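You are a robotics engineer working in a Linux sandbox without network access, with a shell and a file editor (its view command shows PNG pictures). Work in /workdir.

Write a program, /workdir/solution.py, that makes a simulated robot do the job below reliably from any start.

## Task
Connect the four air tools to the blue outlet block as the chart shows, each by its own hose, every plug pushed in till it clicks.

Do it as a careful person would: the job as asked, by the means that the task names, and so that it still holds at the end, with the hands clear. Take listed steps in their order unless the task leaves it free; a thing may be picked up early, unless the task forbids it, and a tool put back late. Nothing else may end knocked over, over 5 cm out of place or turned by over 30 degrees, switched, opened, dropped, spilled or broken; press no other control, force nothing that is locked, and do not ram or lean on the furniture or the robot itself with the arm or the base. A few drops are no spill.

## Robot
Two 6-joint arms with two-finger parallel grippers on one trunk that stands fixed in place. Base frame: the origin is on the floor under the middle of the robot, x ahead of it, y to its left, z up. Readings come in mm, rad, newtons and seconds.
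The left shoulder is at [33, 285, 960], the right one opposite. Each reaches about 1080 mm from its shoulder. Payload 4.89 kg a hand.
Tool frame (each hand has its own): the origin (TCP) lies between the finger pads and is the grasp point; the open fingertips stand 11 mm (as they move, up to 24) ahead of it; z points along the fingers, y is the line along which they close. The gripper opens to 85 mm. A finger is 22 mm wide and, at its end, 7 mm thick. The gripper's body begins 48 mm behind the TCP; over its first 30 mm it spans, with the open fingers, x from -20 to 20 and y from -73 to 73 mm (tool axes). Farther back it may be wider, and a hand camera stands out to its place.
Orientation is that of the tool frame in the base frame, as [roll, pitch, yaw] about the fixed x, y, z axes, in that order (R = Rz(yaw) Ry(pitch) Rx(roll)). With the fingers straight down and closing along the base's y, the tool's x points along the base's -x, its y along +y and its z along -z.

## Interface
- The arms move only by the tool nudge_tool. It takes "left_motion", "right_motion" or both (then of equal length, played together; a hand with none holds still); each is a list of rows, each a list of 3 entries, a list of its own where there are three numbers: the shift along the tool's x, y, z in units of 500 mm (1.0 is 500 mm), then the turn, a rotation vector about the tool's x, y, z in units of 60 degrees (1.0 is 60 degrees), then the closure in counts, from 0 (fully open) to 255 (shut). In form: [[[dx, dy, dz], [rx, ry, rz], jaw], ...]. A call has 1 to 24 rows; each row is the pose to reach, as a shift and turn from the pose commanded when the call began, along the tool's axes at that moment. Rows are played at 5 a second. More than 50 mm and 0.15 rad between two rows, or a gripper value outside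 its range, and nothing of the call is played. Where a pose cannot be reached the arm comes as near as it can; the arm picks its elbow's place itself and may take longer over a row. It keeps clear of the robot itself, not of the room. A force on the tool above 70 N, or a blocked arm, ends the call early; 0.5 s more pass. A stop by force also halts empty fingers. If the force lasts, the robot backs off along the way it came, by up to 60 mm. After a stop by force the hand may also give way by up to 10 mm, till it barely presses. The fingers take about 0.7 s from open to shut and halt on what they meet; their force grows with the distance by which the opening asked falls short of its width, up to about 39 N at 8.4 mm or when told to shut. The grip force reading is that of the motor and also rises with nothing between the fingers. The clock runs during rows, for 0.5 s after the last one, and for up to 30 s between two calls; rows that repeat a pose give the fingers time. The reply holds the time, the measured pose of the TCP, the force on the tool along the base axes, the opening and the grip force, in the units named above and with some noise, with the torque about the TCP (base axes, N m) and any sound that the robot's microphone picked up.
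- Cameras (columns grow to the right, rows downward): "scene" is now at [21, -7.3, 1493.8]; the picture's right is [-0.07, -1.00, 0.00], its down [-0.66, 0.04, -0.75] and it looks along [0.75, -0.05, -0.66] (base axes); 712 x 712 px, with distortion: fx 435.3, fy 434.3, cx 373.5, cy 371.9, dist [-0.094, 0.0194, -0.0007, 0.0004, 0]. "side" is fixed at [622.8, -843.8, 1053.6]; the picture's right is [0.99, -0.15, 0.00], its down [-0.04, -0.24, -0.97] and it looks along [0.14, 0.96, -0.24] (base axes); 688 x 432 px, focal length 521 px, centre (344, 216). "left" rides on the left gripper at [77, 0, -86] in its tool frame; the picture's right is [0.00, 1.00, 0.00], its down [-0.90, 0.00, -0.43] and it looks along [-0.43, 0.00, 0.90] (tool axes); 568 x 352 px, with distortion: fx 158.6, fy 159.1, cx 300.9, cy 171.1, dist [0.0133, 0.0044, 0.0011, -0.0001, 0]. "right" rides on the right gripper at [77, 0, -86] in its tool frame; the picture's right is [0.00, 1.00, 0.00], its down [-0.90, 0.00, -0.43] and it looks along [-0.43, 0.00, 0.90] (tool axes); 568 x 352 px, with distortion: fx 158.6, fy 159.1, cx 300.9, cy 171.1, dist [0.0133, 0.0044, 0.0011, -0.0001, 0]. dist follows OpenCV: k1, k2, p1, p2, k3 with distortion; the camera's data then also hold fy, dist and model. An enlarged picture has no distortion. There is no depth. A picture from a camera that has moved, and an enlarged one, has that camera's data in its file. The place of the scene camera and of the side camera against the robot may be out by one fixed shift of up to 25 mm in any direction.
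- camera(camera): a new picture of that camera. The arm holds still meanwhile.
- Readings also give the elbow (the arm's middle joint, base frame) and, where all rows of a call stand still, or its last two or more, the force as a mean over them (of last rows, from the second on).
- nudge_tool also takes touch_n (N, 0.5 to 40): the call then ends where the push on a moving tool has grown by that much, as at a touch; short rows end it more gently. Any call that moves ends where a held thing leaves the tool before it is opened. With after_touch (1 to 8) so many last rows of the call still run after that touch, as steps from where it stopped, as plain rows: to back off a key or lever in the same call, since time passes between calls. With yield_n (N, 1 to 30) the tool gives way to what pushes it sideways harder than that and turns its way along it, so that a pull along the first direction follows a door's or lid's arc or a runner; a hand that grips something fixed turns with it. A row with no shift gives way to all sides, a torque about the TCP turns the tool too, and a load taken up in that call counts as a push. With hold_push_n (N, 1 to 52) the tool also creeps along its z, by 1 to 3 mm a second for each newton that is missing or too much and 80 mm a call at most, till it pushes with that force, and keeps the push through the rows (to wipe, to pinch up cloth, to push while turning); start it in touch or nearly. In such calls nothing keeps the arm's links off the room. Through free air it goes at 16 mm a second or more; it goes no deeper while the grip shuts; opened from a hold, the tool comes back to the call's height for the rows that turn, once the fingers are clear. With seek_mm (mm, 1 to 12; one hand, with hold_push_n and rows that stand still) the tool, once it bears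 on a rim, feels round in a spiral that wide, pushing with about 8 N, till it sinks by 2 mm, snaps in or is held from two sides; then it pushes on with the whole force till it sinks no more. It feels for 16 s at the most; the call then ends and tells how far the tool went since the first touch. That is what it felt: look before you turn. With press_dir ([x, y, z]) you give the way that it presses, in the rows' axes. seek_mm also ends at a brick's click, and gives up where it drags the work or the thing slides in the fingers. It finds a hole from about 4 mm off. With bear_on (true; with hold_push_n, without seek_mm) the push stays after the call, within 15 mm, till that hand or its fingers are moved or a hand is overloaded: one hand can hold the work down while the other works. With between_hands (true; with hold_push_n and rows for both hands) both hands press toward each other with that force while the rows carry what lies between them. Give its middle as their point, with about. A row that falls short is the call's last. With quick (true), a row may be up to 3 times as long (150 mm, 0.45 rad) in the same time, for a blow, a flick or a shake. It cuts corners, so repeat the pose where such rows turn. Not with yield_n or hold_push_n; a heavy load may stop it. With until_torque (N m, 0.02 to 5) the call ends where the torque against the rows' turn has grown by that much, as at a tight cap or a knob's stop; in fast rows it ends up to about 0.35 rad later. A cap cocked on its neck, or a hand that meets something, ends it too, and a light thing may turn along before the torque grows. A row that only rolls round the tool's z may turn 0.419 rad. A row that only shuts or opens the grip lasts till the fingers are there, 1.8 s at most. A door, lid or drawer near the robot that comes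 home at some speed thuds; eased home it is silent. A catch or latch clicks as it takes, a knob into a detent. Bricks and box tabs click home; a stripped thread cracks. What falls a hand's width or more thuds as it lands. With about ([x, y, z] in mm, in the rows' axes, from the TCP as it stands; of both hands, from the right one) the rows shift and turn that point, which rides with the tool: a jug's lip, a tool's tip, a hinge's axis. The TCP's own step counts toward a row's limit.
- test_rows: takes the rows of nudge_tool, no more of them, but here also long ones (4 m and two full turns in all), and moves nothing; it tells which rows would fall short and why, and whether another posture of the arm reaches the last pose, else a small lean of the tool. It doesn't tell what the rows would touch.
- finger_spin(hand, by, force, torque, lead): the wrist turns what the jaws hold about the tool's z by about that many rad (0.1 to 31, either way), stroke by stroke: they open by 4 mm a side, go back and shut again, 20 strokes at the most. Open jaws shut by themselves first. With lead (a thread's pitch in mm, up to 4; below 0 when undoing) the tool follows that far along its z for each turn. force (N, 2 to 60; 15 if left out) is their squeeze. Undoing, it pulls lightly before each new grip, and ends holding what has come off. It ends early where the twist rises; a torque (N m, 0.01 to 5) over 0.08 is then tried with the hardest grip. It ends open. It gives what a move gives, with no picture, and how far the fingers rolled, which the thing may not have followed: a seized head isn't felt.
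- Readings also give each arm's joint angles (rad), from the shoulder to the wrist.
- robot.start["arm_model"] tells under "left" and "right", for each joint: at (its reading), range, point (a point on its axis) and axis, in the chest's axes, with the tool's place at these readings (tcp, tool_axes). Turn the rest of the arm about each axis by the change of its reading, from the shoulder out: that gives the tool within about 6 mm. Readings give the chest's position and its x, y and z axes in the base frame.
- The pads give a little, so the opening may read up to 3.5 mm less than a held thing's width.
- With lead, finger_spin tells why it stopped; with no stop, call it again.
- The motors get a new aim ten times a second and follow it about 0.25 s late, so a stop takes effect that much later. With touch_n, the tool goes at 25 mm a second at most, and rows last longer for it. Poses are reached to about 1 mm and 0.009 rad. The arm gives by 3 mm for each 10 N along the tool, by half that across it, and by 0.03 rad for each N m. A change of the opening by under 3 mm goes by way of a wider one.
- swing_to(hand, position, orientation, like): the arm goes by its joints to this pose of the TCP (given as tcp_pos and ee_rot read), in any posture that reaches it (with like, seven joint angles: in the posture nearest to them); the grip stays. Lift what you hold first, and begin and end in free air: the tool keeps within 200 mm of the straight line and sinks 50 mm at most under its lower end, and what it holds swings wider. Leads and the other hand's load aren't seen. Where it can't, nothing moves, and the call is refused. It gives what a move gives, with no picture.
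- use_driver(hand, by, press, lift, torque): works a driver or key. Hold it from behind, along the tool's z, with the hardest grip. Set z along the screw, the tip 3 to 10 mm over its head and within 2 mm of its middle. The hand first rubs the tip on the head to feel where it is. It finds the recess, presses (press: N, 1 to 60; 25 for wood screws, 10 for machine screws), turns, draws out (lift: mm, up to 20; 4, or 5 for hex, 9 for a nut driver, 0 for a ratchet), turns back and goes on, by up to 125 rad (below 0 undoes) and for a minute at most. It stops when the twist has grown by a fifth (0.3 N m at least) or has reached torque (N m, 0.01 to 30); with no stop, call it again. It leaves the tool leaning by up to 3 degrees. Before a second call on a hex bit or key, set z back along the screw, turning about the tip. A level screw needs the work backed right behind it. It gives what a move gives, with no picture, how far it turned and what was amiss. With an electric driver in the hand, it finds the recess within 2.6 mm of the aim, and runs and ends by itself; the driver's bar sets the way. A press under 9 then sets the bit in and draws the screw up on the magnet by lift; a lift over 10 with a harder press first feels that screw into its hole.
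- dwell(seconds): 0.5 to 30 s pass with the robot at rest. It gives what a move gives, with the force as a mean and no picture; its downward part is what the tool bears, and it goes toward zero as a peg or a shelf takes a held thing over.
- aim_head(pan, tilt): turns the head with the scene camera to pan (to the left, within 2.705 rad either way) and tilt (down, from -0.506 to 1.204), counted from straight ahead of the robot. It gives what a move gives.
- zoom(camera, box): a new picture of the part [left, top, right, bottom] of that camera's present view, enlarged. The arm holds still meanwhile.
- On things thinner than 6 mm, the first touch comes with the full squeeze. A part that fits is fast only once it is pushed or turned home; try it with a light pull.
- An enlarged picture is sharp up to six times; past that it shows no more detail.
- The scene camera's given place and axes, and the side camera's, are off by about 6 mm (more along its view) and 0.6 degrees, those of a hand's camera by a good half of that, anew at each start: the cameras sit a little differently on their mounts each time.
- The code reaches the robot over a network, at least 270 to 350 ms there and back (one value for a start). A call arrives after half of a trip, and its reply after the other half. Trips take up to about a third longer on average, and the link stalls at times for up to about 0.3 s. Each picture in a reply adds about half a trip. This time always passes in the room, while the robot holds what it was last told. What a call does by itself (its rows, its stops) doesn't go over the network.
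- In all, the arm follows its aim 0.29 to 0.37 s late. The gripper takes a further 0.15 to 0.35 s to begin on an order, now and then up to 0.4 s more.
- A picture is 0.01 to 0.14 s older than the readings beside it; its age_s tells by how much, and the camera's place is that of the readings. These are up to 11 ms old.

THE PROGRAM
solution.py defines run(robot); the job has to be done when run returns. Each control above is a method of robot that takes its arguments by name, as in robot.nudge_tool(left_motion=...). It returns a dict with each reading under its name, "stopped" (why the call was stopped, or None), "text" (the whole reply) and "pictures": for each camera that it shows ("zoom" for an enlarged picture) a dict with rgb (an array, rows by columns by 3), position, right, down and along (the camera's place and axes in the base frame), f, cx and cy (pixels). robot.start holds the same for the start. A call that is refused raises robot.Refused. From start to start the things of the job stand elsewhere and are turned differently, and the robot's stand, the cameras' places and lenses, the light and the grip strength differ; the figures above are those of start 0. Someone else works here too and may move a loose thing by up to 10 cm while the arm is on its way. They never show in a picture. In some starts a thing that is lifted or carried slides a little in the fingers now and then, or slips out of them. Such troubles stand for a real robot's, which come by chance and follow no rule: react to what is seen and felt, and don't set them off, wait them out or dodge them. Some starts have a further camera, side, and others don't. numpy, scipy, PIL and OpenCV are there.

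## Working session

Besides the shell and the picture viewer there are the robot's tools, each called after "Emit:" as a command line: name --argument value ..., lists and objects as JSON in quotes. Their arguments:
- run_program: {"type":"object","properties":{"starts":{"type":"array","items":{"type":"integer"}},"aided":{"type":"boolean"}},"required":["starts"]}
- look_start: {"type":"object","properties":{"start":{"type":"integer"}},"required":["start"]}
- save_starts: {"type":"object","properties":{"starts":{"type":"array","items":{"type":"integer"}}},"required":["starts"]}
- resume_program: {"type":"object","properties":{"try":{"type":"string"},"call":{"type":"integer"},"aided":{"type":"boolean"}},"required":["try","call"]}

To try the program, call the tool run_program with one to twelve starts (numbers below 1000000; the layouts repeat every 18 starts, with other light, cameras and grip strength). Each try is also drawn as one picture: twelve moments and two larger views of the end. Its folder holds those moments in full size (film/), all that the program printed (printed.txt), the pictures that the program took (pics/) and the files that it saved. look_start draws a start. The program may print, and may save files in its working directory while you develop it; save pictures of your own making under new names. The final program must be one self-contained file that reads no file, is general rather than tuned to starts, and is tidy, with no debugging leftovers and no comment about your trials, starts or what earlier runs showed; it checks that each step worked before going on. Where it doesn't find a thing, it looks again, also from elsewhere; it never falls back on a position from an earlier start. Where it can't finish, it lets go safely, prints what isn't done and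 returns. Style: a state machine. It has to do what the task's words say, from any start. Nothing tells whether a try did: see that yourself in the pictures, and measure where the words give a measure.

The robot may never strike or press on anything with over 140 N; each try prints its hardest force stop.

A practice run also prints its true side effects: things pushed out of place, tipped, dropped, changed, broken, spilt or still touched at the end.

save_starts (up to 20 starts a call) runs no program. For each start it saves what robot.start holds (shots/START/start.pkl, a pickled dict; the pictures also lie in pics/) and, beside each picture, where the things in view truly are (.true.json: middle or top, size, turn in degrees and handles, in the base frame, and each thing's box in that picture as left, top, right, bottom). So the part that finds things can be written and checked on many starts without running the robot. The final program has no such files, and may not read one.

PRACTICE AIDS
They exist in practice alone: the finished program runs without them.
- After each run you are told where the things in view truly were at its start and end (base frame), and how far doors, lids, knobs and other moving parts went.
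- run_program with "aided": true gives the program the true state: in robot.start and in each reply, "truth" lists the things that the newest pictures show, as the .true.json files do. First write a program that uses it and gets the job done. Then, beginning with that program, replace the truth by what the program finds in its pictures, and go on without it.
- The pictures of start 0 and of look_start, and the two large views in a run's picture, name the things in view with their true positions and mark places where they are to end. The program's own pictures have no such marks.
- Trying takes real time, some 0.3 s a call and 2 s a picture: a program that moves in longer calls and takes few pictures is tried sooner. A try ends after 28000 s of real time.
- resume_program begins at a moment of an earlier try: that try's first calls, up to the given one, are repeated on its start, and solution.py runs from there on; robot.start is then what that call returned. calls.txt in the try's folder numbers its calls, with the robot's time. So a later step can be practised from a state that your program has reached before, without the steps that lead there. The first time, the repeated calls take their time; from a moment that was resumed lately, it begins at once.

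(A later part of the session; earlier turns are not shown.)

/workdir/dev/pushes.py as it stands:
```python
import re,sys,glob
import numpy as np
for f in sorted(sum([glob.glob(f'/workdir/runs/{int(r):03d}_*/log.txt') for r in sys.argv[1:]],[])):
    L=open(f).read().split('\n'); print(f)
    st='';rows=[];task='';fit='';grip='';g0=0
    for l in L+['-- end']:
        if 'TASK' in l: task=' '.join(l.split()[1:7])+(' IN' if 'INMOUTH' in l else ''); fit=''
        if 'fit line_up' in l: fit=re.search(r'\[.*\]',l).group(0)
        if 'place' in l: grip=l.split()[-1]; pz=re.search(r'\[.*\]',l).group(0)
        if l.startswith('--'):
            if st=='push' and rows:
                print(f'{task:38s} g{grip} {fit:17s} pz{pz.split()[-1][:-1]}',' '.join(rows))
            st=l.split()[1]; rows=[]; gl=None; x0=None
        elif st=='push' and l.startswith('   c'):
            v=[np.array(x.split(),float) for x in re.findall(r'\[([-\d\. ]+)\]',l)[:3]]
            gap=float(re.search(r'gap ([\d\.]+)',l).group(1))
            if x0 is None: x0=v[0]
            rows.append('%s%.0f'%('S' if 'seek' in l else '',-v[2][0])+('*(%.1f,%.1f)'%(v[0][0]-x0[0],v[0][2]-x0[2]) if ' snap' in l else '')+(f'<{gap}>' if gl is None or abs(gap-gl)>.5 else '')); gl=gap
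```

View /workdir/dev/a.png

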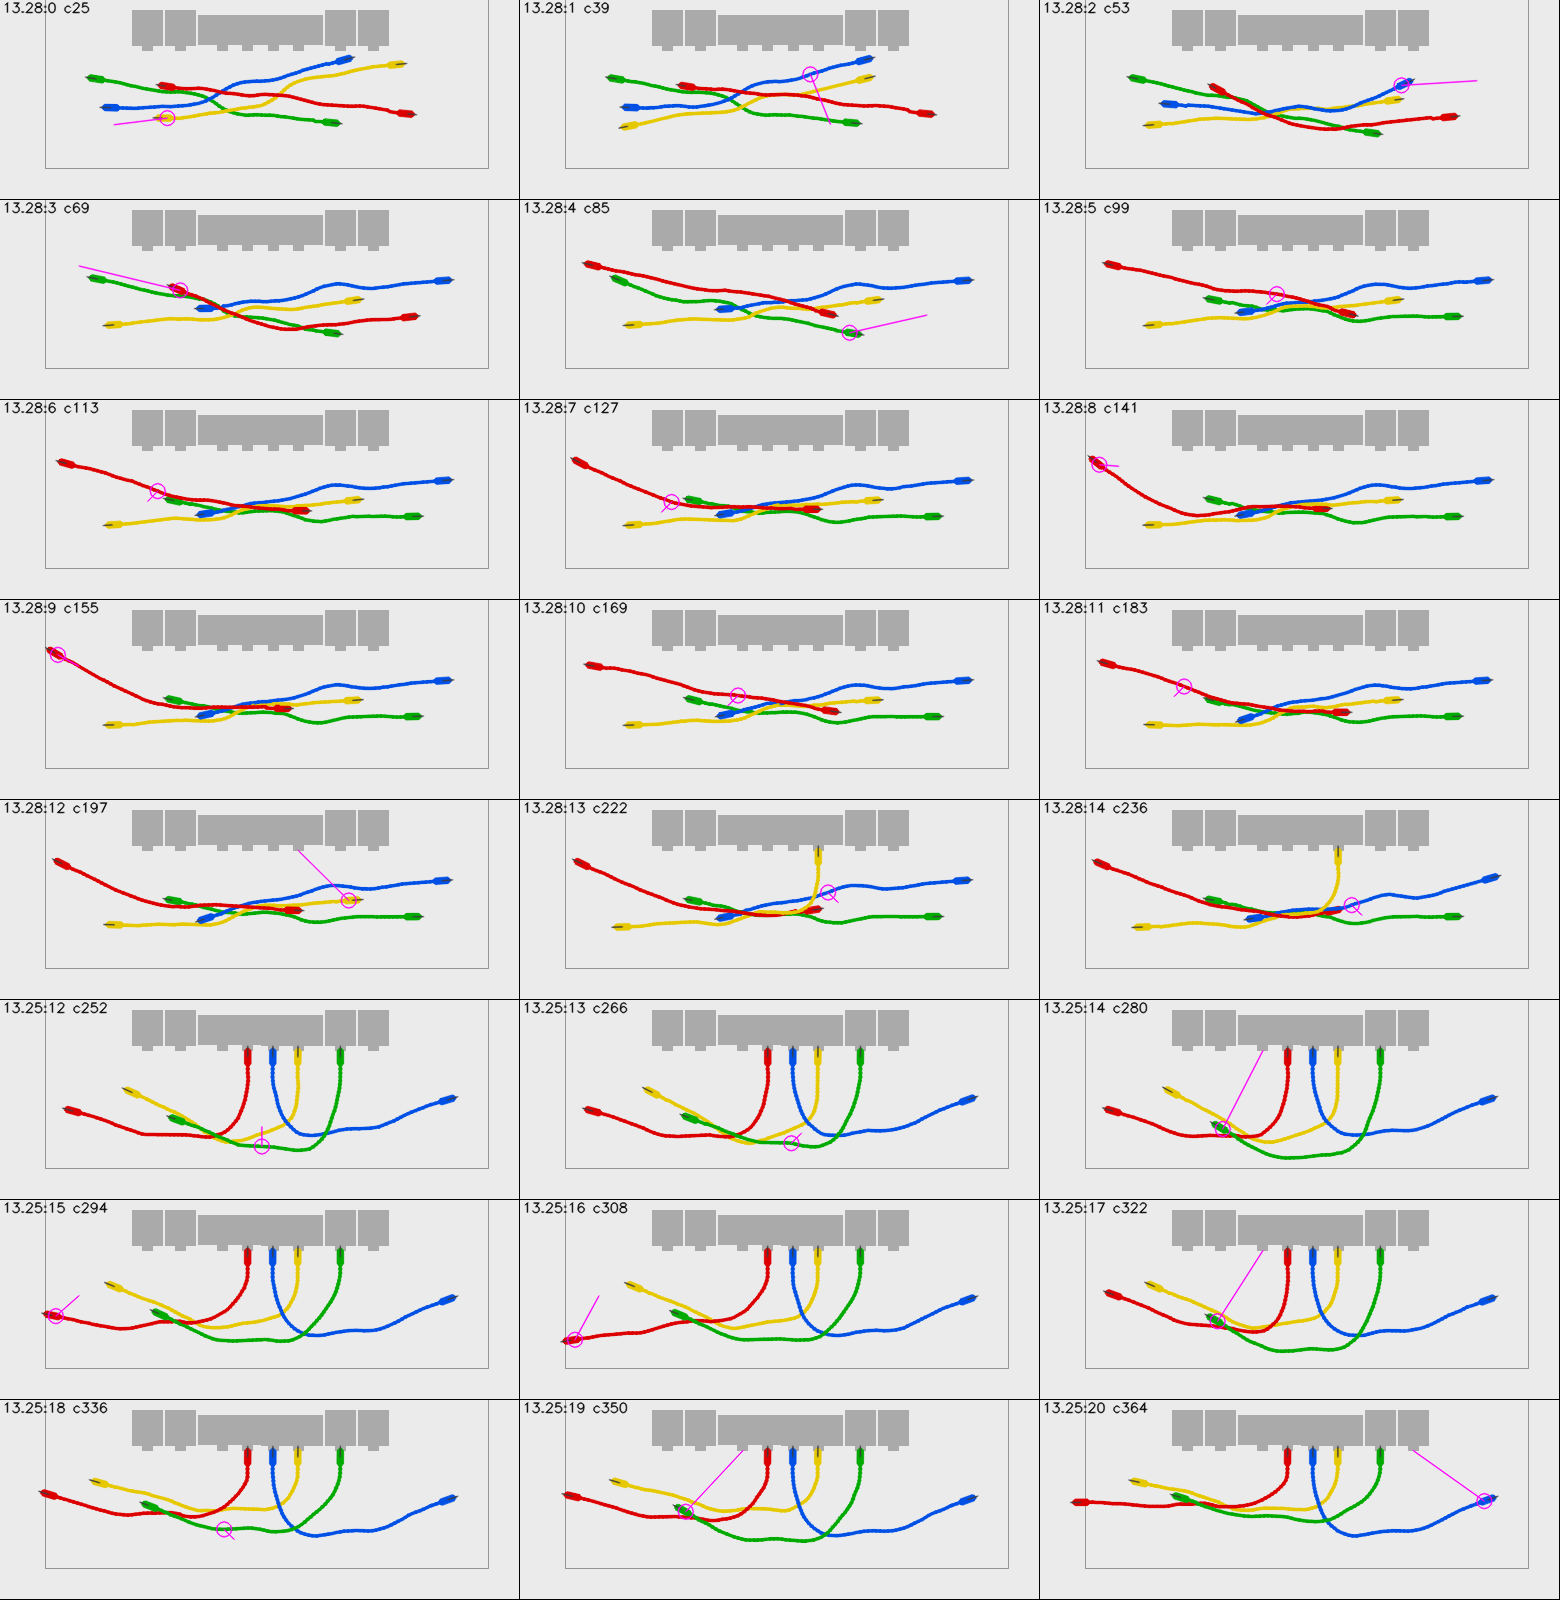

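```bash
cd /workdir/runs; grep -h -B7 -A2 "F \[.*[3-9][0-9]\.[0-9].*\] gap\|stopped in row.*\(above\|block\|limit\)" 013_start31/log.txt 013_start33/log.txt | cut -c1-190 | head -40; echo; grep -h -B3 "landed\|alone\|met some" 013_start{25,26,28,33,34}/log.txt | grep -v "^--" | grep -B1 ">>" | grep -v "^--" | cut -c1-170; grep -h "stopped" 013_*/log.txt | sed 's/.*gap [0-9.]* //' | sed 's/row [0-9]*//' | cut -c1-58 | sort | uniq -c
```

```text
   c287 t546 l 3  [676.5 215.5 764.1] e [ 0.2 -0.1 -2.1] F [-0.6 -0.1  2.9] gap 3.9   
>> The green hose: the fingers didn't close on it alone.
   c329 t639 l 3  [692.1 226.4 764.1] e [ 0.6  0.5 -1.2] F [-0.5 -0.   3.2] gap 4.0   
>> The green hose: the fingers didn't close on it alone.
   c357 t696 l 3  [710.9 249.1 765.6] e [ 0.4 -0.3  1.3] F [ 0.  -0.3  0.4] gap 4.4   
>> The green hose: the fingers didn't close on it alone.
   c187 t358 l 12 {'touch_n': 8.0} [761.6  85.6 814.8] e [-0.3  1.5 15. ] F [-1.4 -0.2  2.1] gap 20.8 stopped in row 11 (left hand): the force on the tool changed  
>> The red hose: the fingers landed on something.
   c197 t375 l 12 {'touch_n': 8.0} [763.8  85.1 813.1] e [ 0.5  0.6 14.7] F [-2.3  0.2  2.2] gap 20.8 stopped in row 12 (left hand): the force on the tool changed  
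>> The red hose: the fingers landed on something.
   c261 t524 r 3  [ 700.3 -116.5  775.9] e [ 0.8 -1.1  1. ] F [ 1.4 -1.   3.6] gap 12.4   
>> The blue hose: the fingers didn't close on it alone.
   c367 t740 r 20 {'touch_n': 10.0} [ 665.7 -171.3  764. ] e [-31.1 -36.3  -2. ] F [0.5 1.1 2.3] gap 23.9 stopped in row 12 (right hand): the force on the tool change  
>> The red hose: the fingers met something on the bench.
   c129 t261 l 13 {'touch_n': 8.0} [746.8 178.1 769.5] e [-1.3 -1.2  7.8] F [-0.3  0.6 -0.3] gap 14.5 stopped in row 13 (left hand): the force on the tool changed  
>> The red hose: the fingers landed on something.
   c139 t282 l 13 {'touch_n': 8.0} [748.2 179.4 773.1] e [-0.   0.2 11.4] F [-3.4 -0.4  0.9] gap 14.0 stopped in row 12 (left hand): the force on the tool passed   
>> The red hose: the fingers landed on something.
   c149 t303 l 13 {'touch_n': 8.0} [748.3 178.9 772.4] e [-0.3 -0.1 10.7] F [ 0.8 -0.9 -0.1] gap 13.7 stopped in row 13 (left hand): the force on the tool changed  
>> The red hose: the fingers landed on something.
   c362 t755 l 3  [671.3 268.4 764. ] e [-0.5 -0.4 -1.8] F [0.6 0.2 2.8] gap 3.8   
>> The yellow hose: the fingers didn't close on it alone.
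   c113 t200 l 12 {'touch_n': 8.0} [846.4 176.  770.4] e [0.7 0.2 8.7] F [-2.5  0.4 -0.2] gap 13.4 stopped in row 12 (left hand): the force on the tool changed  
>> The red hose: the fingers landed on something.
   c173 t303 l 3  [788.2 -21.  764.3] e [-0.8  0.8 -0.3] F [-0.1  0.   0.4] gap 3.9   
>> The red hose: the fingers didn't close on it alone.
   c193 t340 l 3  [808.6 -74.8 767.6] e [-0.8  0.2  2.2] F [0.9 1.  2.6] gap 4.6   
>> The red hose: the fingers didn't close on it alone.
      2 stopped in  (left hand): it sank and bears again, or is  t
     37 stopped in  (left hand): the force on the tool changed  
     19 stopped in  (left hand): the force on the tool changed   
      2 stopped in  (left hand): the force on the tool passed   
      2 stopped in  (left hand): the held thing left the tool;   
     28 stopped in  (right hand): the force on the tool change  
      9 stopped in  (right hand): the force on the tool changed  
```

```bash
cd /workdir/dev; python pushes.py 13 | grep -v "^/" | awk '{ if ($0 !~ /\*/ || $0 ~ /S[0-9]/ || $0 ~ /IN/ || $0 ~ /<.*<.*/) print }' | cut -c1-170; python pushes.py 13 | grep -c "\*"; grep -h "fit line_up" ../runs/013_*/log.txt | sed 's/.*\[//; s/\].*//' | awk '{printf "%d ", $1-0.5} END {print ""}'
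```

```text
red 3 left tilt 0 boot                 g21.7 [0.9 0.4 0.1]     pz16.3 2<14.1> 5 8 13<13.5> 16 13*(8.5,0.1) 17
blue 4 left tilt 0 boot                g40.5 [-1.6 -0.5 -0. ]  pz15.6 4<15.6> 5 8 14 17 20 23 24 24 21<14.0> 25 32 7 3
blue 4 left tilt 0 boot IN             g40.8                   pz13.4 9<13.6> 13 14*(2.2,0.1) 20
red 3 left tilt 0 hose IN              g41.0                   pz14.9 4<4.2> 9 14 19 23 29
green 2 left tilt 0 boot               g41.0 [-2.4 -0.6 -0. ]  pz15.6 1<15.5> 6 11 S8 6 12 16 12*(8.7,1.5) 18
red 3 left tilt 0 boot                 g40.6 [-1.3  0.5 -0. ]  pz16.3 0<15.5> 2 8 12 S8 6 12 18 17*(8.9,3.3) 20
81
-2 -3 -3 -1 -3 -2 0 -2 0 -2 -1 -1 -1 -1 -2 -2 -1 -1 -1 -1 -2 -1 -2 -1 -1 -2 -1 -2 -2 -1 -1 -1 0 0 0 0 0 0 -1 -1 -1 -1 -1 -1 -2 -2 -1 -1 -1 -2 -2 -2 -2 -2 -2 -2 -2 -2 -2 0 -1 -1 -1 -2 -1 -1 -7 -8 -1 -1 -5 -1 -1 -1 -2 -1 0 -1 -1 -2 0 0 -1 0 
```

```bash
cd /workdir; ls; ls src dev runs | head -150; wc -l src/*.py
```

```text
dev
old
pics
runs
shots
solution.py
src
start0
dev:
a.png
b.png
ba.py
build.sh
core.py
draw.py
e1.py
e2.py
e3.py
e4.py
e5.py
kin.py
ld.py
lib.py
lineups.pkl
log.py
m.py
m0.png
m1.png
m2.png
mont.py
pushes.py
sv.py
sv2.py
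t1.py
t10.py
t11.py
t2.py
t3.py
t4.py
t5.py
t6.py
t7.py
t8.py
t9.py
tchart.py
tools.py
top.py
wire.py
x1.py

runs:
002_start0
003_start0
004_start0
005_start0
006_start0
007_start18
007_start19
007_start20
008_start18
009_start21
009_start22
010_start22
011_start21
011_start22
011_start23
011_start40
012_start21
012_start22
012_start23
012_start24
012_start25
012_start26
013_start23
013_start25
013_start26
013_start27
013_start28
013_start29
013_start30
013_start31
013_start32
013_start33
013_start34
013_start35

src:
10_head.py
20_view.py
30_row.py
40_chart.py
50_hoses.py
55_plan.py
60_body.py
70_job.py
   79 src/10_head.py
  135 src/20_view.py
  125 src/30_row.py
  120 src/40_chart.py
  209 src/50_hoses.py
  374 src/55_plan.py
  136 src/60_body.py
  354 src/70_job.py
 1532 total
```

```bash
cd /workdir; cat src/10_head.py src/55_plan.py
```

```text
"""Connect four air tools to the outlet block, each by its own hose, as the chart shows.

The program is a state machine (class Job).  It finds the row of couplers, reads the
chart and the labels, and calibrates the hand cameras on the couplers' holes.  Then it
repeats: survey the hoses, pick one plug, carry it, push it in till it snaps, try it
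with a light pull.  A plug that the fingers cannot get at is first drawn to a free place.

Lengths are in mm, angles in rad, forces in N, all in the base frame unless said otherwise.
"""
import itertools
import math
from collections import Counter
from dataclasses import dataclass, replace

import cv2
import numpy as np
from scipy.optimize import least_squares, linear_sum_assignment
from scipy.spatial import cKDTree
from scipy.spatial.transform import Rotation

UP = np.array([0.0, 0.0, 1.0])
SIDE = {"left": 1, "right": -1}
HUE = {"red": 1.0, "yellow": 56.0, "green": 141.0, "blue": 225.0}
VIVID = {"red": 0.42, "yellow": 0.5, "green": 0.32, "blue": 0.43}
BRASS_HUE = 42.0

# The row of couplers: their places along it, from left to right, and their size.
COUPLER_OFFSETS = np.array([225.5, 160.5, 75.0, 25.0, -25.0, -75.0, -160.5, -225.5])
OUTLETS, TOOLS = [2, 3, 4, 5], [0, 1, 6, 7]
COUPLER_HEIGHT, HOLE_WIDTH = 44.0, 8.0
# The part of the bench that things may lie on: how far it goes before the holes, and to either side.
BENCH_FRONT, BENCH_SIDE = 235.0, 430.0

# A hose and its plugs.  A plug's centre is where its coloured boot meets its hexagon.
HOSE_LENGTH, HOSE_RADIUS = 440.0, 3.0
PLUG_RADIUS, NOSE_AHEAD, SHOULDER_AHEAD = 7.0, 22.0, 12.0
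CONE_BEHIND, BOOT_BEHIND = 13.0, 21.0
TRACE_STEP = 8.0
# How far along the row a hose reaches with ease from the coupler that it is in.
EASY_REACH = 375.0

# The gripper: its openings, and its half widths (the gap aside) at some heights over the tips.
TIP_AHEAD = 24.0
FULL_GAP, SLIDE_GAP, PLUG_GAP, HOSE_GAP = 85.0, 24.0, 21.0, 14.0
# How far behind a plug's centre the TCP is when the fingers hold its boot, and when they push its tail.
BOOT_GRIP, TAIL_GRIP = 7.0, 34.0
PROFILE_HEIGHT = [0.0, 7.0, 8.0, 38.0, 44.0, 50.0, 75.0, 94.0]
PROFILE_X = [11.0, 11.0, 11.0, 11.0, 16.0, 16.0, 20.0, 20.0]
PROFILE_Y = [7.0, 7.0, 13.5, 13.5, 26.5, 34.5, 43.5, 51.5]

# The arms: a wrist's links, the longest useful stretch of upper arm and forearm, and N per mm of give.
WRIST_BEHIND, WRIST_ASIDE, WRIST_LINK = 242.0, 134.0, 100.0
STRETCH, ROLL_LIMIT, STIFFNESS = 796.0, 2.85, 3.3
TILTS = np.radians([0.0, 6.0, 12.0])

# Heights over the bench for a carried plug and an empty hand; a nose's distance from its hole before the push.
CARRY_HEIGHT, TRAVEL_HEIGHT, STAND_OFF = 72.0, 125.0, 14.0


def heading_vector(yaw, pitch=0.0):
    """Unit vectors of these headings and rises."""
    yaw, pitch = np.broadcast_arrays(yaw, pitch)
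    return np.stack([np.cos(yaw) * np.cos(pitch), np.sin(yaw) * np.cos(pitch), np.sin(pitch)], -1)


def corners(*spans):
    """The corners of a box, as one array for each coordinate."""
    return np.array(list(itertools.product(*spans)), float).T


def unit(vector):
    return vector / (np.linalg.norm(vector, axis=-1, keepdims=True) + 1e-12)


def wrap(angle, middle=0.0):
    """The same angle, within half a turn of middle."""
    return (angle - middle + math.pi) % (2 * math.pi) - math.pi + middle


# ---------------------------------------------------------------------------------------
# Planning
# ---------------------------------------------------------------------------------------

@dataclass
class Pose:
    """A place of the TCP.  The hand faces along yaw, its camera behind, its tips tilted ahead."""

    tcp: np.ndarray
    yaw: float = 0.0
    tilt: float = 0.0

    @property
    def axes(self):
        """The tool's x, y and z axes, as rows."""
        along = heading_vector(self.yaw, self.tilt - math.pi / 2)
        across = heading_vector(self.yaw + math.pi / 2)
        return np.array([np.cross(across, along), across, along])

    def shifted(self, shift):
        return replace(self, tcp=self.tcp + shift)

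    def at_height(self, z):
        return self.shifted((z - self.tcp[2]) * UP)

    def backed(self, distance):
        return self.shifted(-distance * self.axes[2])

    def toward(self, other, part):
        return Pose(self.tcp + part * (other.tcp - self.tcp), self.yaw + part * (other.yaw - self.yaw),
                    self.tilt + part * (other.tilt - self.tilt))


@dataclass
class Hold:
    """How a plug or hose sits in a hand: its place in the tool frame, and the tilt at which it is level."""

    hand: str
    place: np.ndarray
    tilt: float

    @classmethod
    def deepest(cls, hand, tilt, radius, ahead):
        """The hold in which the fingertips just reach what a thing of this radius lies on."""
        depth = TIP_AHEAD - radius
        offset = [ahead + depth * math.sin(tilt), 0.0, -depth * math.cos(tilt) - PROFILE_X[0] * math.sin(tilt)]
        return cls(hand, Pose(np.zeros(3), 0.0, tilt).axes @ offset, tilt)

    def pose_for(self, point, yaw, pitch=0.0):
        """The hand's pose that has the held thing at this point."""
        pose = Pose(point, wrap(yaw, -0.25 * SIDE[self.hand]), self.tilt + pitch)
        return pose.shifted(-self.place @ pose.axes)

    def plug_at(self, pose):
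        return Plug(pose.tcp + self.place @ pose.axes, pose.yaw, pose.tilt - self.tilt)


@dataclass
class Task:
    """Take the first plug of a hose to its coupler; or, with a path, take it or its hose to a free place.

    The fingers come down, open by gap, at the first pose of way_in, and close at its last.
    """

    hose: Hose
    coupler: int
    hold: Hold
    way_in: list
    gap: float
    on_boot: bool = True
    path: list = None

    @property
    def grip(self):
        return self.way_in[-1]

    @property
    def in_mouth(self):
        """Whether the plug's nose is in the coupler already."""
        return self.hose.seats[0] is not None


def balls(points, radius):
    return np.column_stack([points, np.full(len(points), radius)])


def hose_balls(hose, skip=range(0)):
    """A hose and its plugs as balls (x, y, z, radius), but for some numbers along its line."""
    line = np.repeat(hose.line, 2, axis=0)
    line = (line[1:] + line[:-1]) / 2
    parts = [balls(line[[k // 2 not in skip for k in range(len(line))]], HOSE_RADIUS)]
    parts += [balls(plug.points(), PLUG_RADIUS + 0.5)
              for plug, index in zip(hose.plugs, (0, len(hose.line) - 1)) if plug.seen and index not in skip]
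    return np.vstack(parts)


def clearance(pose, gap, obstacles):
    """The room between these balls and a gripper that comes along its fingers to this pose."""
    local, radius = (obstacles[:, :3] - pose.tcp) @ pose.axes.T, obstacles[:, 3]
    height = TIP_AHEAD - local[:, 2]
    x = np.abs(local[:, 0]) - np.interp(height, PROFILE_HEIGHT, PROFILE_X)
    y = np.abs(local[:, 1]) - np.interp(height, PROFILE_HEIGHT, PROFILE_Y) - gap / 2
    return (np.maximum(np.hypot(np.maximum(x, 0), np.maximum(y, 0)), -height) - radius).min()


def settled(plug, bench):
    """The plug; level and on the bench, if the pictures say so as nearly as they can."""
    if plug.centre[2] < bench + PLUG_RADIUS + 4:
        return replace(plug, centre=np.r_[plug.centre[:2], bench + PLUG_RADIUS], pitch=0.0)
    return plug


def dragged(line, shifts):
    """For each shift of a line's last point, where the line then lies (seen from above).  Its last part is stiff."""
    points = np.repeat(line[None, :, :2], len(shifts), axis=0)
    stiff = max(len(line) - 9, 0)
    for _ in range(12):
        points[:, stiff:] += shifts[:, None, :2] / 12
        for k in range(stiff - 1, -1, -1):
            points[:, k] = points[:, k + 1] + TRACE_STEP * unit(points[:, k] - points[:, k + 1])
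    return points


class Planner:
    """Chooses what to do next with the hoses as they were last seen."""

    def __init__(self, row, shoulders, connections, hoses):
        self.row, self.shoulders, self.connections, self.hoses = row, shoulders, connections, hoses
        self.solid = balls(row.solid(), 3.0)

    def reaches(self, hand, pose):
        along = pose.axes[2]
        wrist = pose.tcp - WRIST_BEHIND * along - self.shoulders[hand]
        swing = math.atan2(wrist[1], wrist[0]) + SIDE[hand] * math.asin(WRIST_ASIDE / math.hypot(*wrist[:2]))
        outward = heading_vector(swing)
        link = unit(np.cross(heading_vector(swing + math.pi / 2), along))
        arm = wrist - math.copysign(WRIST_LINK, link @ outward) * link
        return math.hypot(arm @ outward, arm[2]) < STRETCH and abs(pose.yaw - swing) < ROLL_LIMIT

    def others(self, hose):
        return [other for other in self.hoses if other.colour != hose.colour]

    def firm(self, hose):
        """What doesn't give way to the fingers: the fixtures, and the plugs in them but for this hose's first."""
        plugs = [plug for other in self.hoses for plug, seat in zip(other.plugs, other.seats)
                 if seat is not None and plug is not hose.plugs[0]]
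        return np.vstack([self.solid, *(balls(plug.points() - back * plug.axis, PLUG_RADIUS + 1)
                                        for plug in plugs for back in (0, 16))])

    def limp(self, hose, skip):
        """What does give way: all the hoses, but for a stretch of this one."""
        return np.vstack([hose_balls(hose, skip), *map(hose_balls, self.others(hose))])

    def coupler_for(self, hose):
        """The coupler for a hose's first plug: the one it is in, the one still free, or the one on its side."""
        couplers = self.connections[hose.colour]
        if hose.seats[0] is not None:
            return hose.seats[0]
        if hose.seats[1] is not None:
            return next(k for k in couplers if k != hose.seats[1])
        first, last = self.row.local(hose.line[[0, -1]])[:, 1]
        return couplers[0] if first > last else couplers[1]

    # Getting hold of a plug ------------------------------------------------------------

    def plug_holds(self, plug, coupler=None, behind=BOOT_GRIP):
        """The holds in which one hand reaches this plug and that coupler, the handiest first."""
        left = plug.centre[1] + self.row.holes[coupler][1] if coupler is not None else plug.centre[1]
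        for tilt, hand in itertools.product(TILTS, sorted(SIDE, key=lambda hand: -SIDE[hand] * left)):
            hold = Hold.deepest(hand, tilt, PLUG_RADIUS, behind)
            poses = [hold.pose_for(plug.centre, plug.yaw, plug.pitch)]
            if coupler is not None:
                poses.append(hold.pose_for(self.row.holes[coupler], self.row.yaw))
            if all(self.reaches(hand, pose) and self.reaches(hand, pose.backed(70)) for pose in poses):
                yield hold

    @staticmethod
    def slides(hose, grip):
        """Ways along the bench to this grip on a hose's first plug: along the hose, or from before the nose."""
        track = [grip]
        for index in range(4, min(15, len(hose.line) - 1)):
            way = hose.line[index - 1] - hose.line[index + 1]
            yaw = wrap(math.atan2(way[1], way[0]), track[0].yaw)
            track.insert(0, Pose(np.r_[hose.line[index, :2], grip.tcp[2]], yaw, grip.tilt))
            yield [*track[:-2:3], grip] if index > 4 else [track[0], grip]
        for distance in (33, 45, 60, 75):
            yield [grip.shifted(part * distance * heading_vector(grip.yaw)) for part in (1.0, 0.66, 0.33, 0.0)]

    def plug_task(self, hose, coupler=None):
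        """A task in which the fingers get at the boot of a hose's first plug; or None."""
        plug = settled(hose.plugs[0], self.row.bench)
        if not plug.seen or abs(plug.pitch) > 0.5:
            return None
        firm, limp = self.firm(hose), self.limp(hose, range(20))
        for hold in self.plug_holds(plug, coupler):
            grip = hold.pose_for(plug.centre, plug.yaw, plug.pitch)
            if clearance(grip, PLUG_GAP, firm) < 1:
                continue
            if clearance(grip, PLUG_GAP, limp) > 1:
                return Task(hose, self.coupler_for(hose), hold, [grip], PLUG_GAP)
            for way in self.slides(hose, grip) if abs(plug.pitch) < 0.25 else ():
                if (clearance(way[0], HOSE_GAP, limp) > 1.5 and self.reaches(hold.hand, way[0].backed(55))
                        and all(clearance(pose, SLIDE_GAP, firm) > 1 for pose in way)):
                    return Task(hose, self.coupler_for(hose), hold, way, HOSE_GAP)
        return None

    def seating_task(self, hose, setbacks):
        """A task that pushes home a plug whose nose is in its coupler: by its boot, or from behind by its tail."""
        plug, by_tail = hose.plugs[0], setbacks % 3 == 2
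        for hold in self.plug_holds(plug, behind=TAIL_GRIP if by_tail else BOOT_GRIP):
            grip = hold.pose_for(plug.centre, self.row.yaw)
            return Task(hose, hose.seats[0], hold, [grip], PLUG_GAP, not by_tail)
        return None

    def way_out(self, task, z):
        """The poses that draw a gripped plug out from under other hoses and bring it to z, in front of the couplers."""
        grip, heading = task.grip, heading_vector(task.grip.yaw)
        way = task.way_in[::-1] if (task.way_in[0].tcp - grip.tcp) @ heading < 0 else [grip]
        firm, limp = self.firm(task.hose), self.limp(task.hose, range(20))
        cover = limp[limp[:, 2] > task.hold.plug_at(grip).centre[2] + 4]
        for _ in range(6):
            nose = task.hold.plug_at(way[-1]).points()[4:] + 7 * heading_vector(way[-1].yaw)
            back = way[-1].shifted(-8 * heading_vector(way[-1].yaw))
            if cKDTree(cover[:, :2]).query(nose[:, :2])[0].min() > 9 or clearance(back, PLUG_GAP, firm) < 1:
                break
            way.append(back)
        lifted = way[-1].backed(max(self.row.bench + CARRY_HEIGHT + 17 - grip.tcp[2], 10.0))
        ahead = max(self.row.local(task.hold.plug_at(lifted).centre)[0] + 50, 0.0) * self.row.axes[0]
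        return [*(pose.shifted(1.5 * UP) for pose in way[1:]), lifted, lifted.shifted(-ahead).at_height(z)]

    # Making room -------------------------------------------------------------------------

    def berth(self, hose):
        """Where along the row a hose's first plug best waits for its turn."""
        coupler = self.coupler_for(hose)
        own, other = self.row.offsets[[coupler, self.coupler_for(hose.from_end(1))]]
        if coupler in TOOLS or hose.seats[1] is not None:
            return other + math.copysign(EASY_REACH, own - other)
        return self.row.local(hose.line[-1])[1] + math.copysign(HOSE_LENGTH + 30, own - other)

    def freedom(self, hose, places):
        """How good these places are for a hose's first plug to lie at."""
        limp = self.limp(hose, range(len(hose.line) - 25))
        to_limp, to_firm = (cKDTree(things[:, :2]).query(places[:, :2])[0] for things in (limp, self.firm(hose)))
        return (np.minimum(to_limp, 35) + np.minimum(to_firm, 65) + np.minimum(self.row.inset(places), 65)
                - np.maximum(self.row.local(places)[:, 0] + 20, 0))

    def tether(self, hose, index, points):
        """How much hose is to spare when its point of this number is at these points and its far plug stays."""
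        far = max(len(hose.line) - 6, 0)
        return 0.92 * TRACE_STEP * (far - index) - np.linalg.norm(points - hose.line[far], axis=-1)

    def laying_path(self, hose, hold, start):
        """The poses that lay a hose's first plug, carried at this pose, at a free place near its berth; or None."""
        row, seated, held = self.row, hose.seats[1] is not None, hold.plug_at(start).centre
        ahead, left = corners(np.arange(-160, -29, 10), np.arange(-390, 391, 10))
        places = row.point(ahead, left, PLUG_RADIUS)
        ways = unit((places - (hose.line[-15:][0] if seated else hose.line[-1])) * [1, 1, 0])
        trails = places[:, None] - ways[:, None] * np.arange(0, 300, 10)[:, None]
        plugs = [plug.centre for other in self.others(hose) for plug in other.plugs] + [row.middle]
        merit = (self.freedom(hose, places) + np.minimum(cKDTree(plugs).query(trails)[0].min(1), 25)
                 - 0.1 * np.linalg.norm(places - held, axis=1) - 0.5 * np.abs(left - self.berth(hose))
                 - 1000 * (seated & (self.tether(hose, 0, places) < 0)))
        for index in np.argsort(-merit)[:400]:
            plug = Plug(places[index], math.atan2(ways[index, 1], ways[index, 0]))
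            spot = hold.pose_for(plug.centre, plug.yaw)
            if self.reaches(hold.hand, spot) and any(self.plug_holds(plug, self.coupler_for(hose))):
                return [spot.at_height(start.tcp[2]), spot]
        return None

    def hose_grips(self, hose):
        """Where the fingers get at a hose, from its first plug on: the number along its line, the hold and the pose."""
        firm = self.firm(hose)
        for index in range(4, len(hose.line) - 12):
            way = unit(hose.line[index - 1] - hose.line[index + 1])
            point = hose.line[index] - UP * np.clip(hose.line[index, 2] - self.row.bench - HOSE_RADIUS, 0, 3)
            obstacles = np.vstack([firm, self.limp(hose, range(index - 6, index + 7))])
            hands = sorted(SIDE, key=lambda hand: -SIDE[hand] * point[1])
            for hand, turn in itertools.product(hands, (0.0, math.pi)):
                hold = Hold.deepest(hand, 0.0, HOSE_RADIUS, 0.0)
                grip = hold.pose_for(point, math.atan2(way[1], way[0]) + turn)
                if (abs(way[2]) < 0.45 and self.row.inset(point) > 0 and self.reaches(hand, grip.backed(30))
                        and clearance(grip, HOSE_GAP, obstacles) > 1.5):
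                    yield index, hold, grip
                    break

    def drawing_task(self, hose, index, hold, grip):
        """The task that draws a hose, gripped like this, low over the bench so as to free its plug best; and its merit."""
        shifts = corners(*[np.arange(-220, 221, 20)] * 2, (0,)).T
        lengths = np.linalg.norm(shifts, axis=1)
        pushed = unit(shifts) @ unit(hose.line[index - 1] - hose.line[index + 1])
        spare = self.tether(hose, index, hose.line[index] + shifts)
        keep = ((lengths > 25) & (lengths < 230) & ((pushed < 0.1) | (index < 10))
                & (self.row.inset(grip.tcp + shifts) > 55) & ((spare > 0) | (hose.seats[1] is None)))
        shifts, lengths, spare = shifts[keep], lengths[keep], spare[keep]
        lines = dragged(hose.line[:index + 1], shifts)
        places = np.column_stack([lines[:, 0], np.full(len(lines), self.row.bench + PLUG_RADIUS)])
        limp = self.limp(hose, range(len(hose.line)))
        swept = grip.tcp[:2] + shifts[:, None, :2] * np.linspace(0, 1, 12)[:, None]
        met = cKDTree(limp[limp[:, 2] > grip.tcp[2] - 12, :2]).query(swept)[0] < 14
        merit = (self.freedom(hose, places) - 0.1 * np.abs(self.row.local(places)[:, 1] - self.berth(hose))
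                 - 0.2 * lengths - 0.2 * np.maximum(spare - self.tether(hose, index, hose.line[index]), 0)
                 - 0.1 * TRACE_STEP * index - 0.5 * np.where(met.any(1), lengths * (1 - met.argmax(1) / 12), 0.0))
        firm, best = self.firm(hose), (None, -np.inf)
        for k in np.argsort(-merit):
            if merit[k] < best[1]:
                break
            way = lines[k, 0] - lines[k, 2]
            useful = any(self.plug_holds(Plug(places[k], math.atan2(way[1], way[0])), self.coupler_for(hose)))
            path = [grip.shifted(14 * UP + part * shifts[k]) for part in np.linspace(0, 1, 8)]
            if (merit[k] - 60 * (not useful) > best[1] and self.reaches(hold.hand, path[-1].backed(30))
                    and all(clearance(pose.shifted(-12 * UP), HOSE_GAP, firm) > 1 for pose in path)):
                task = Task(hose, self.coupler_for(hose), hold, [grip], HOSE_GAP, False, [path[0], path[-1], grip.shifted(shifts[k])])
                best = task, merit[k] - 60 * (not useful)
        return best

    def relocation(self, hose, spurned):
        """A task that brings a hose's first plug to a free place, passing over so many better ones."""
        tasks, last = [], -3
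        for index, hold, grip in self.hose_grips(hose):
            if index >= last + 3 and len(tasks) < 5:
                tasks.append(self.drawing_task(hose, index, hold, grip))
                last = index
        tasks = [task for task, _ in sorted(tasks, key=lambda choice: -choice[1]) if task]
        if task := self.plug_task(hose):
            way = self.way_out(task, self.row.bench + CARRY_HEIGHT + 17)
            if path := self.laying_path(hose, task.hold, way[-1]):
                tasks.insert(0, replace(task, path=[*way, *path]))
        return tasks[spurned % len(tasks)] if tasks else None

    # The order of the work ---------------------------------------------------------------

    def cost(self, hose):
        """How much trouble it makes for the rest to connect a hose's first plug now.  The middle ones come first."""
        row = self.row
        leg = row.offsets[self.coupler_for(hose)]
        cost = abs(leg) - 0.15 * row.local(hose.line[:25])[:, 0].mean() + 150 * (not hose.whole)
        for other in (other.from_end(end) for other in self.others(hose) for end in (0, 1) if other.seats[end] is None):
            (ahead, left, _), (_, far, _) = row.local(other.line[[0, -1]])
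            goal = row.offsets[self.coupler_for(other)]
            if (left - leg) * (goal - leg) < 0 and (left - leg) * (far - leg) < 0:
                cost += abs(goal - leg)  # That hose would have to be hooked round this one.
            cost += (abs(left - leg) < 50) * np.interp(ahead, [-110, -60], [15, 100])
        for other in self.others(hose):
            apart, nearest = cKDTree(hose.line[:25, :2]).query(other.line[:, :2])
            cost += 15 * np.any((apart < 7) & (other.line[:, 2] > hose.line[nearest, 2] + 1.5))
        return cost

    def astray(self, hose):
        """Whether a hose's first plug is to be moved while it waits: it is near the edge, or too near the middle."""
        coupler, left = self.coupler_for(hose), self.row.local(hose.line[0])[1]
        short = (self.berth(hose) - left) * np.sign(self.row.offsets[coupler])
        return self.row.inset(hose.line[0]) < 25 or (coupler in TOOLS and hose.seats[1] is None and short > 85)

    def next_task(self, clicked, setbacks, moves):
        """The best task, given the finished couplers and how often each other plug failed or was moved; or None."""
        ends = {self.coupler_for(hose): hose for whole in self.hoses for hose in (whole, whole.from_end(1))}
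        order = sorted(set(ends) - set(clicked),
                       key=lambda k: self.cost(ends[k]) + 60 * max(setbacks[k] + moves[k] - 4, 0))
        for k in order:
            if ends[k].seats[0] is not None and (task := self.seating_task(ends[k], setbacks[k])):
                return task
        order = [k for k in order if ends[k].seats[0] is None]
        for k in order[1:]:
            if self.astray(ends[k]) and setbacks[k] + moves[k] < 3 and (task := self.relocation(ends[k], 0)):
                return task
        for k in order:
            stuck = setbacks[k] >= 3 * (moves[k] + 1)
            task = None if stuck else self.plug_task(ends[k], k)
            if task := task or self.relocation(ends[k], (setbacks[k] + moves[k]) // 3):
                return task
        return None
```

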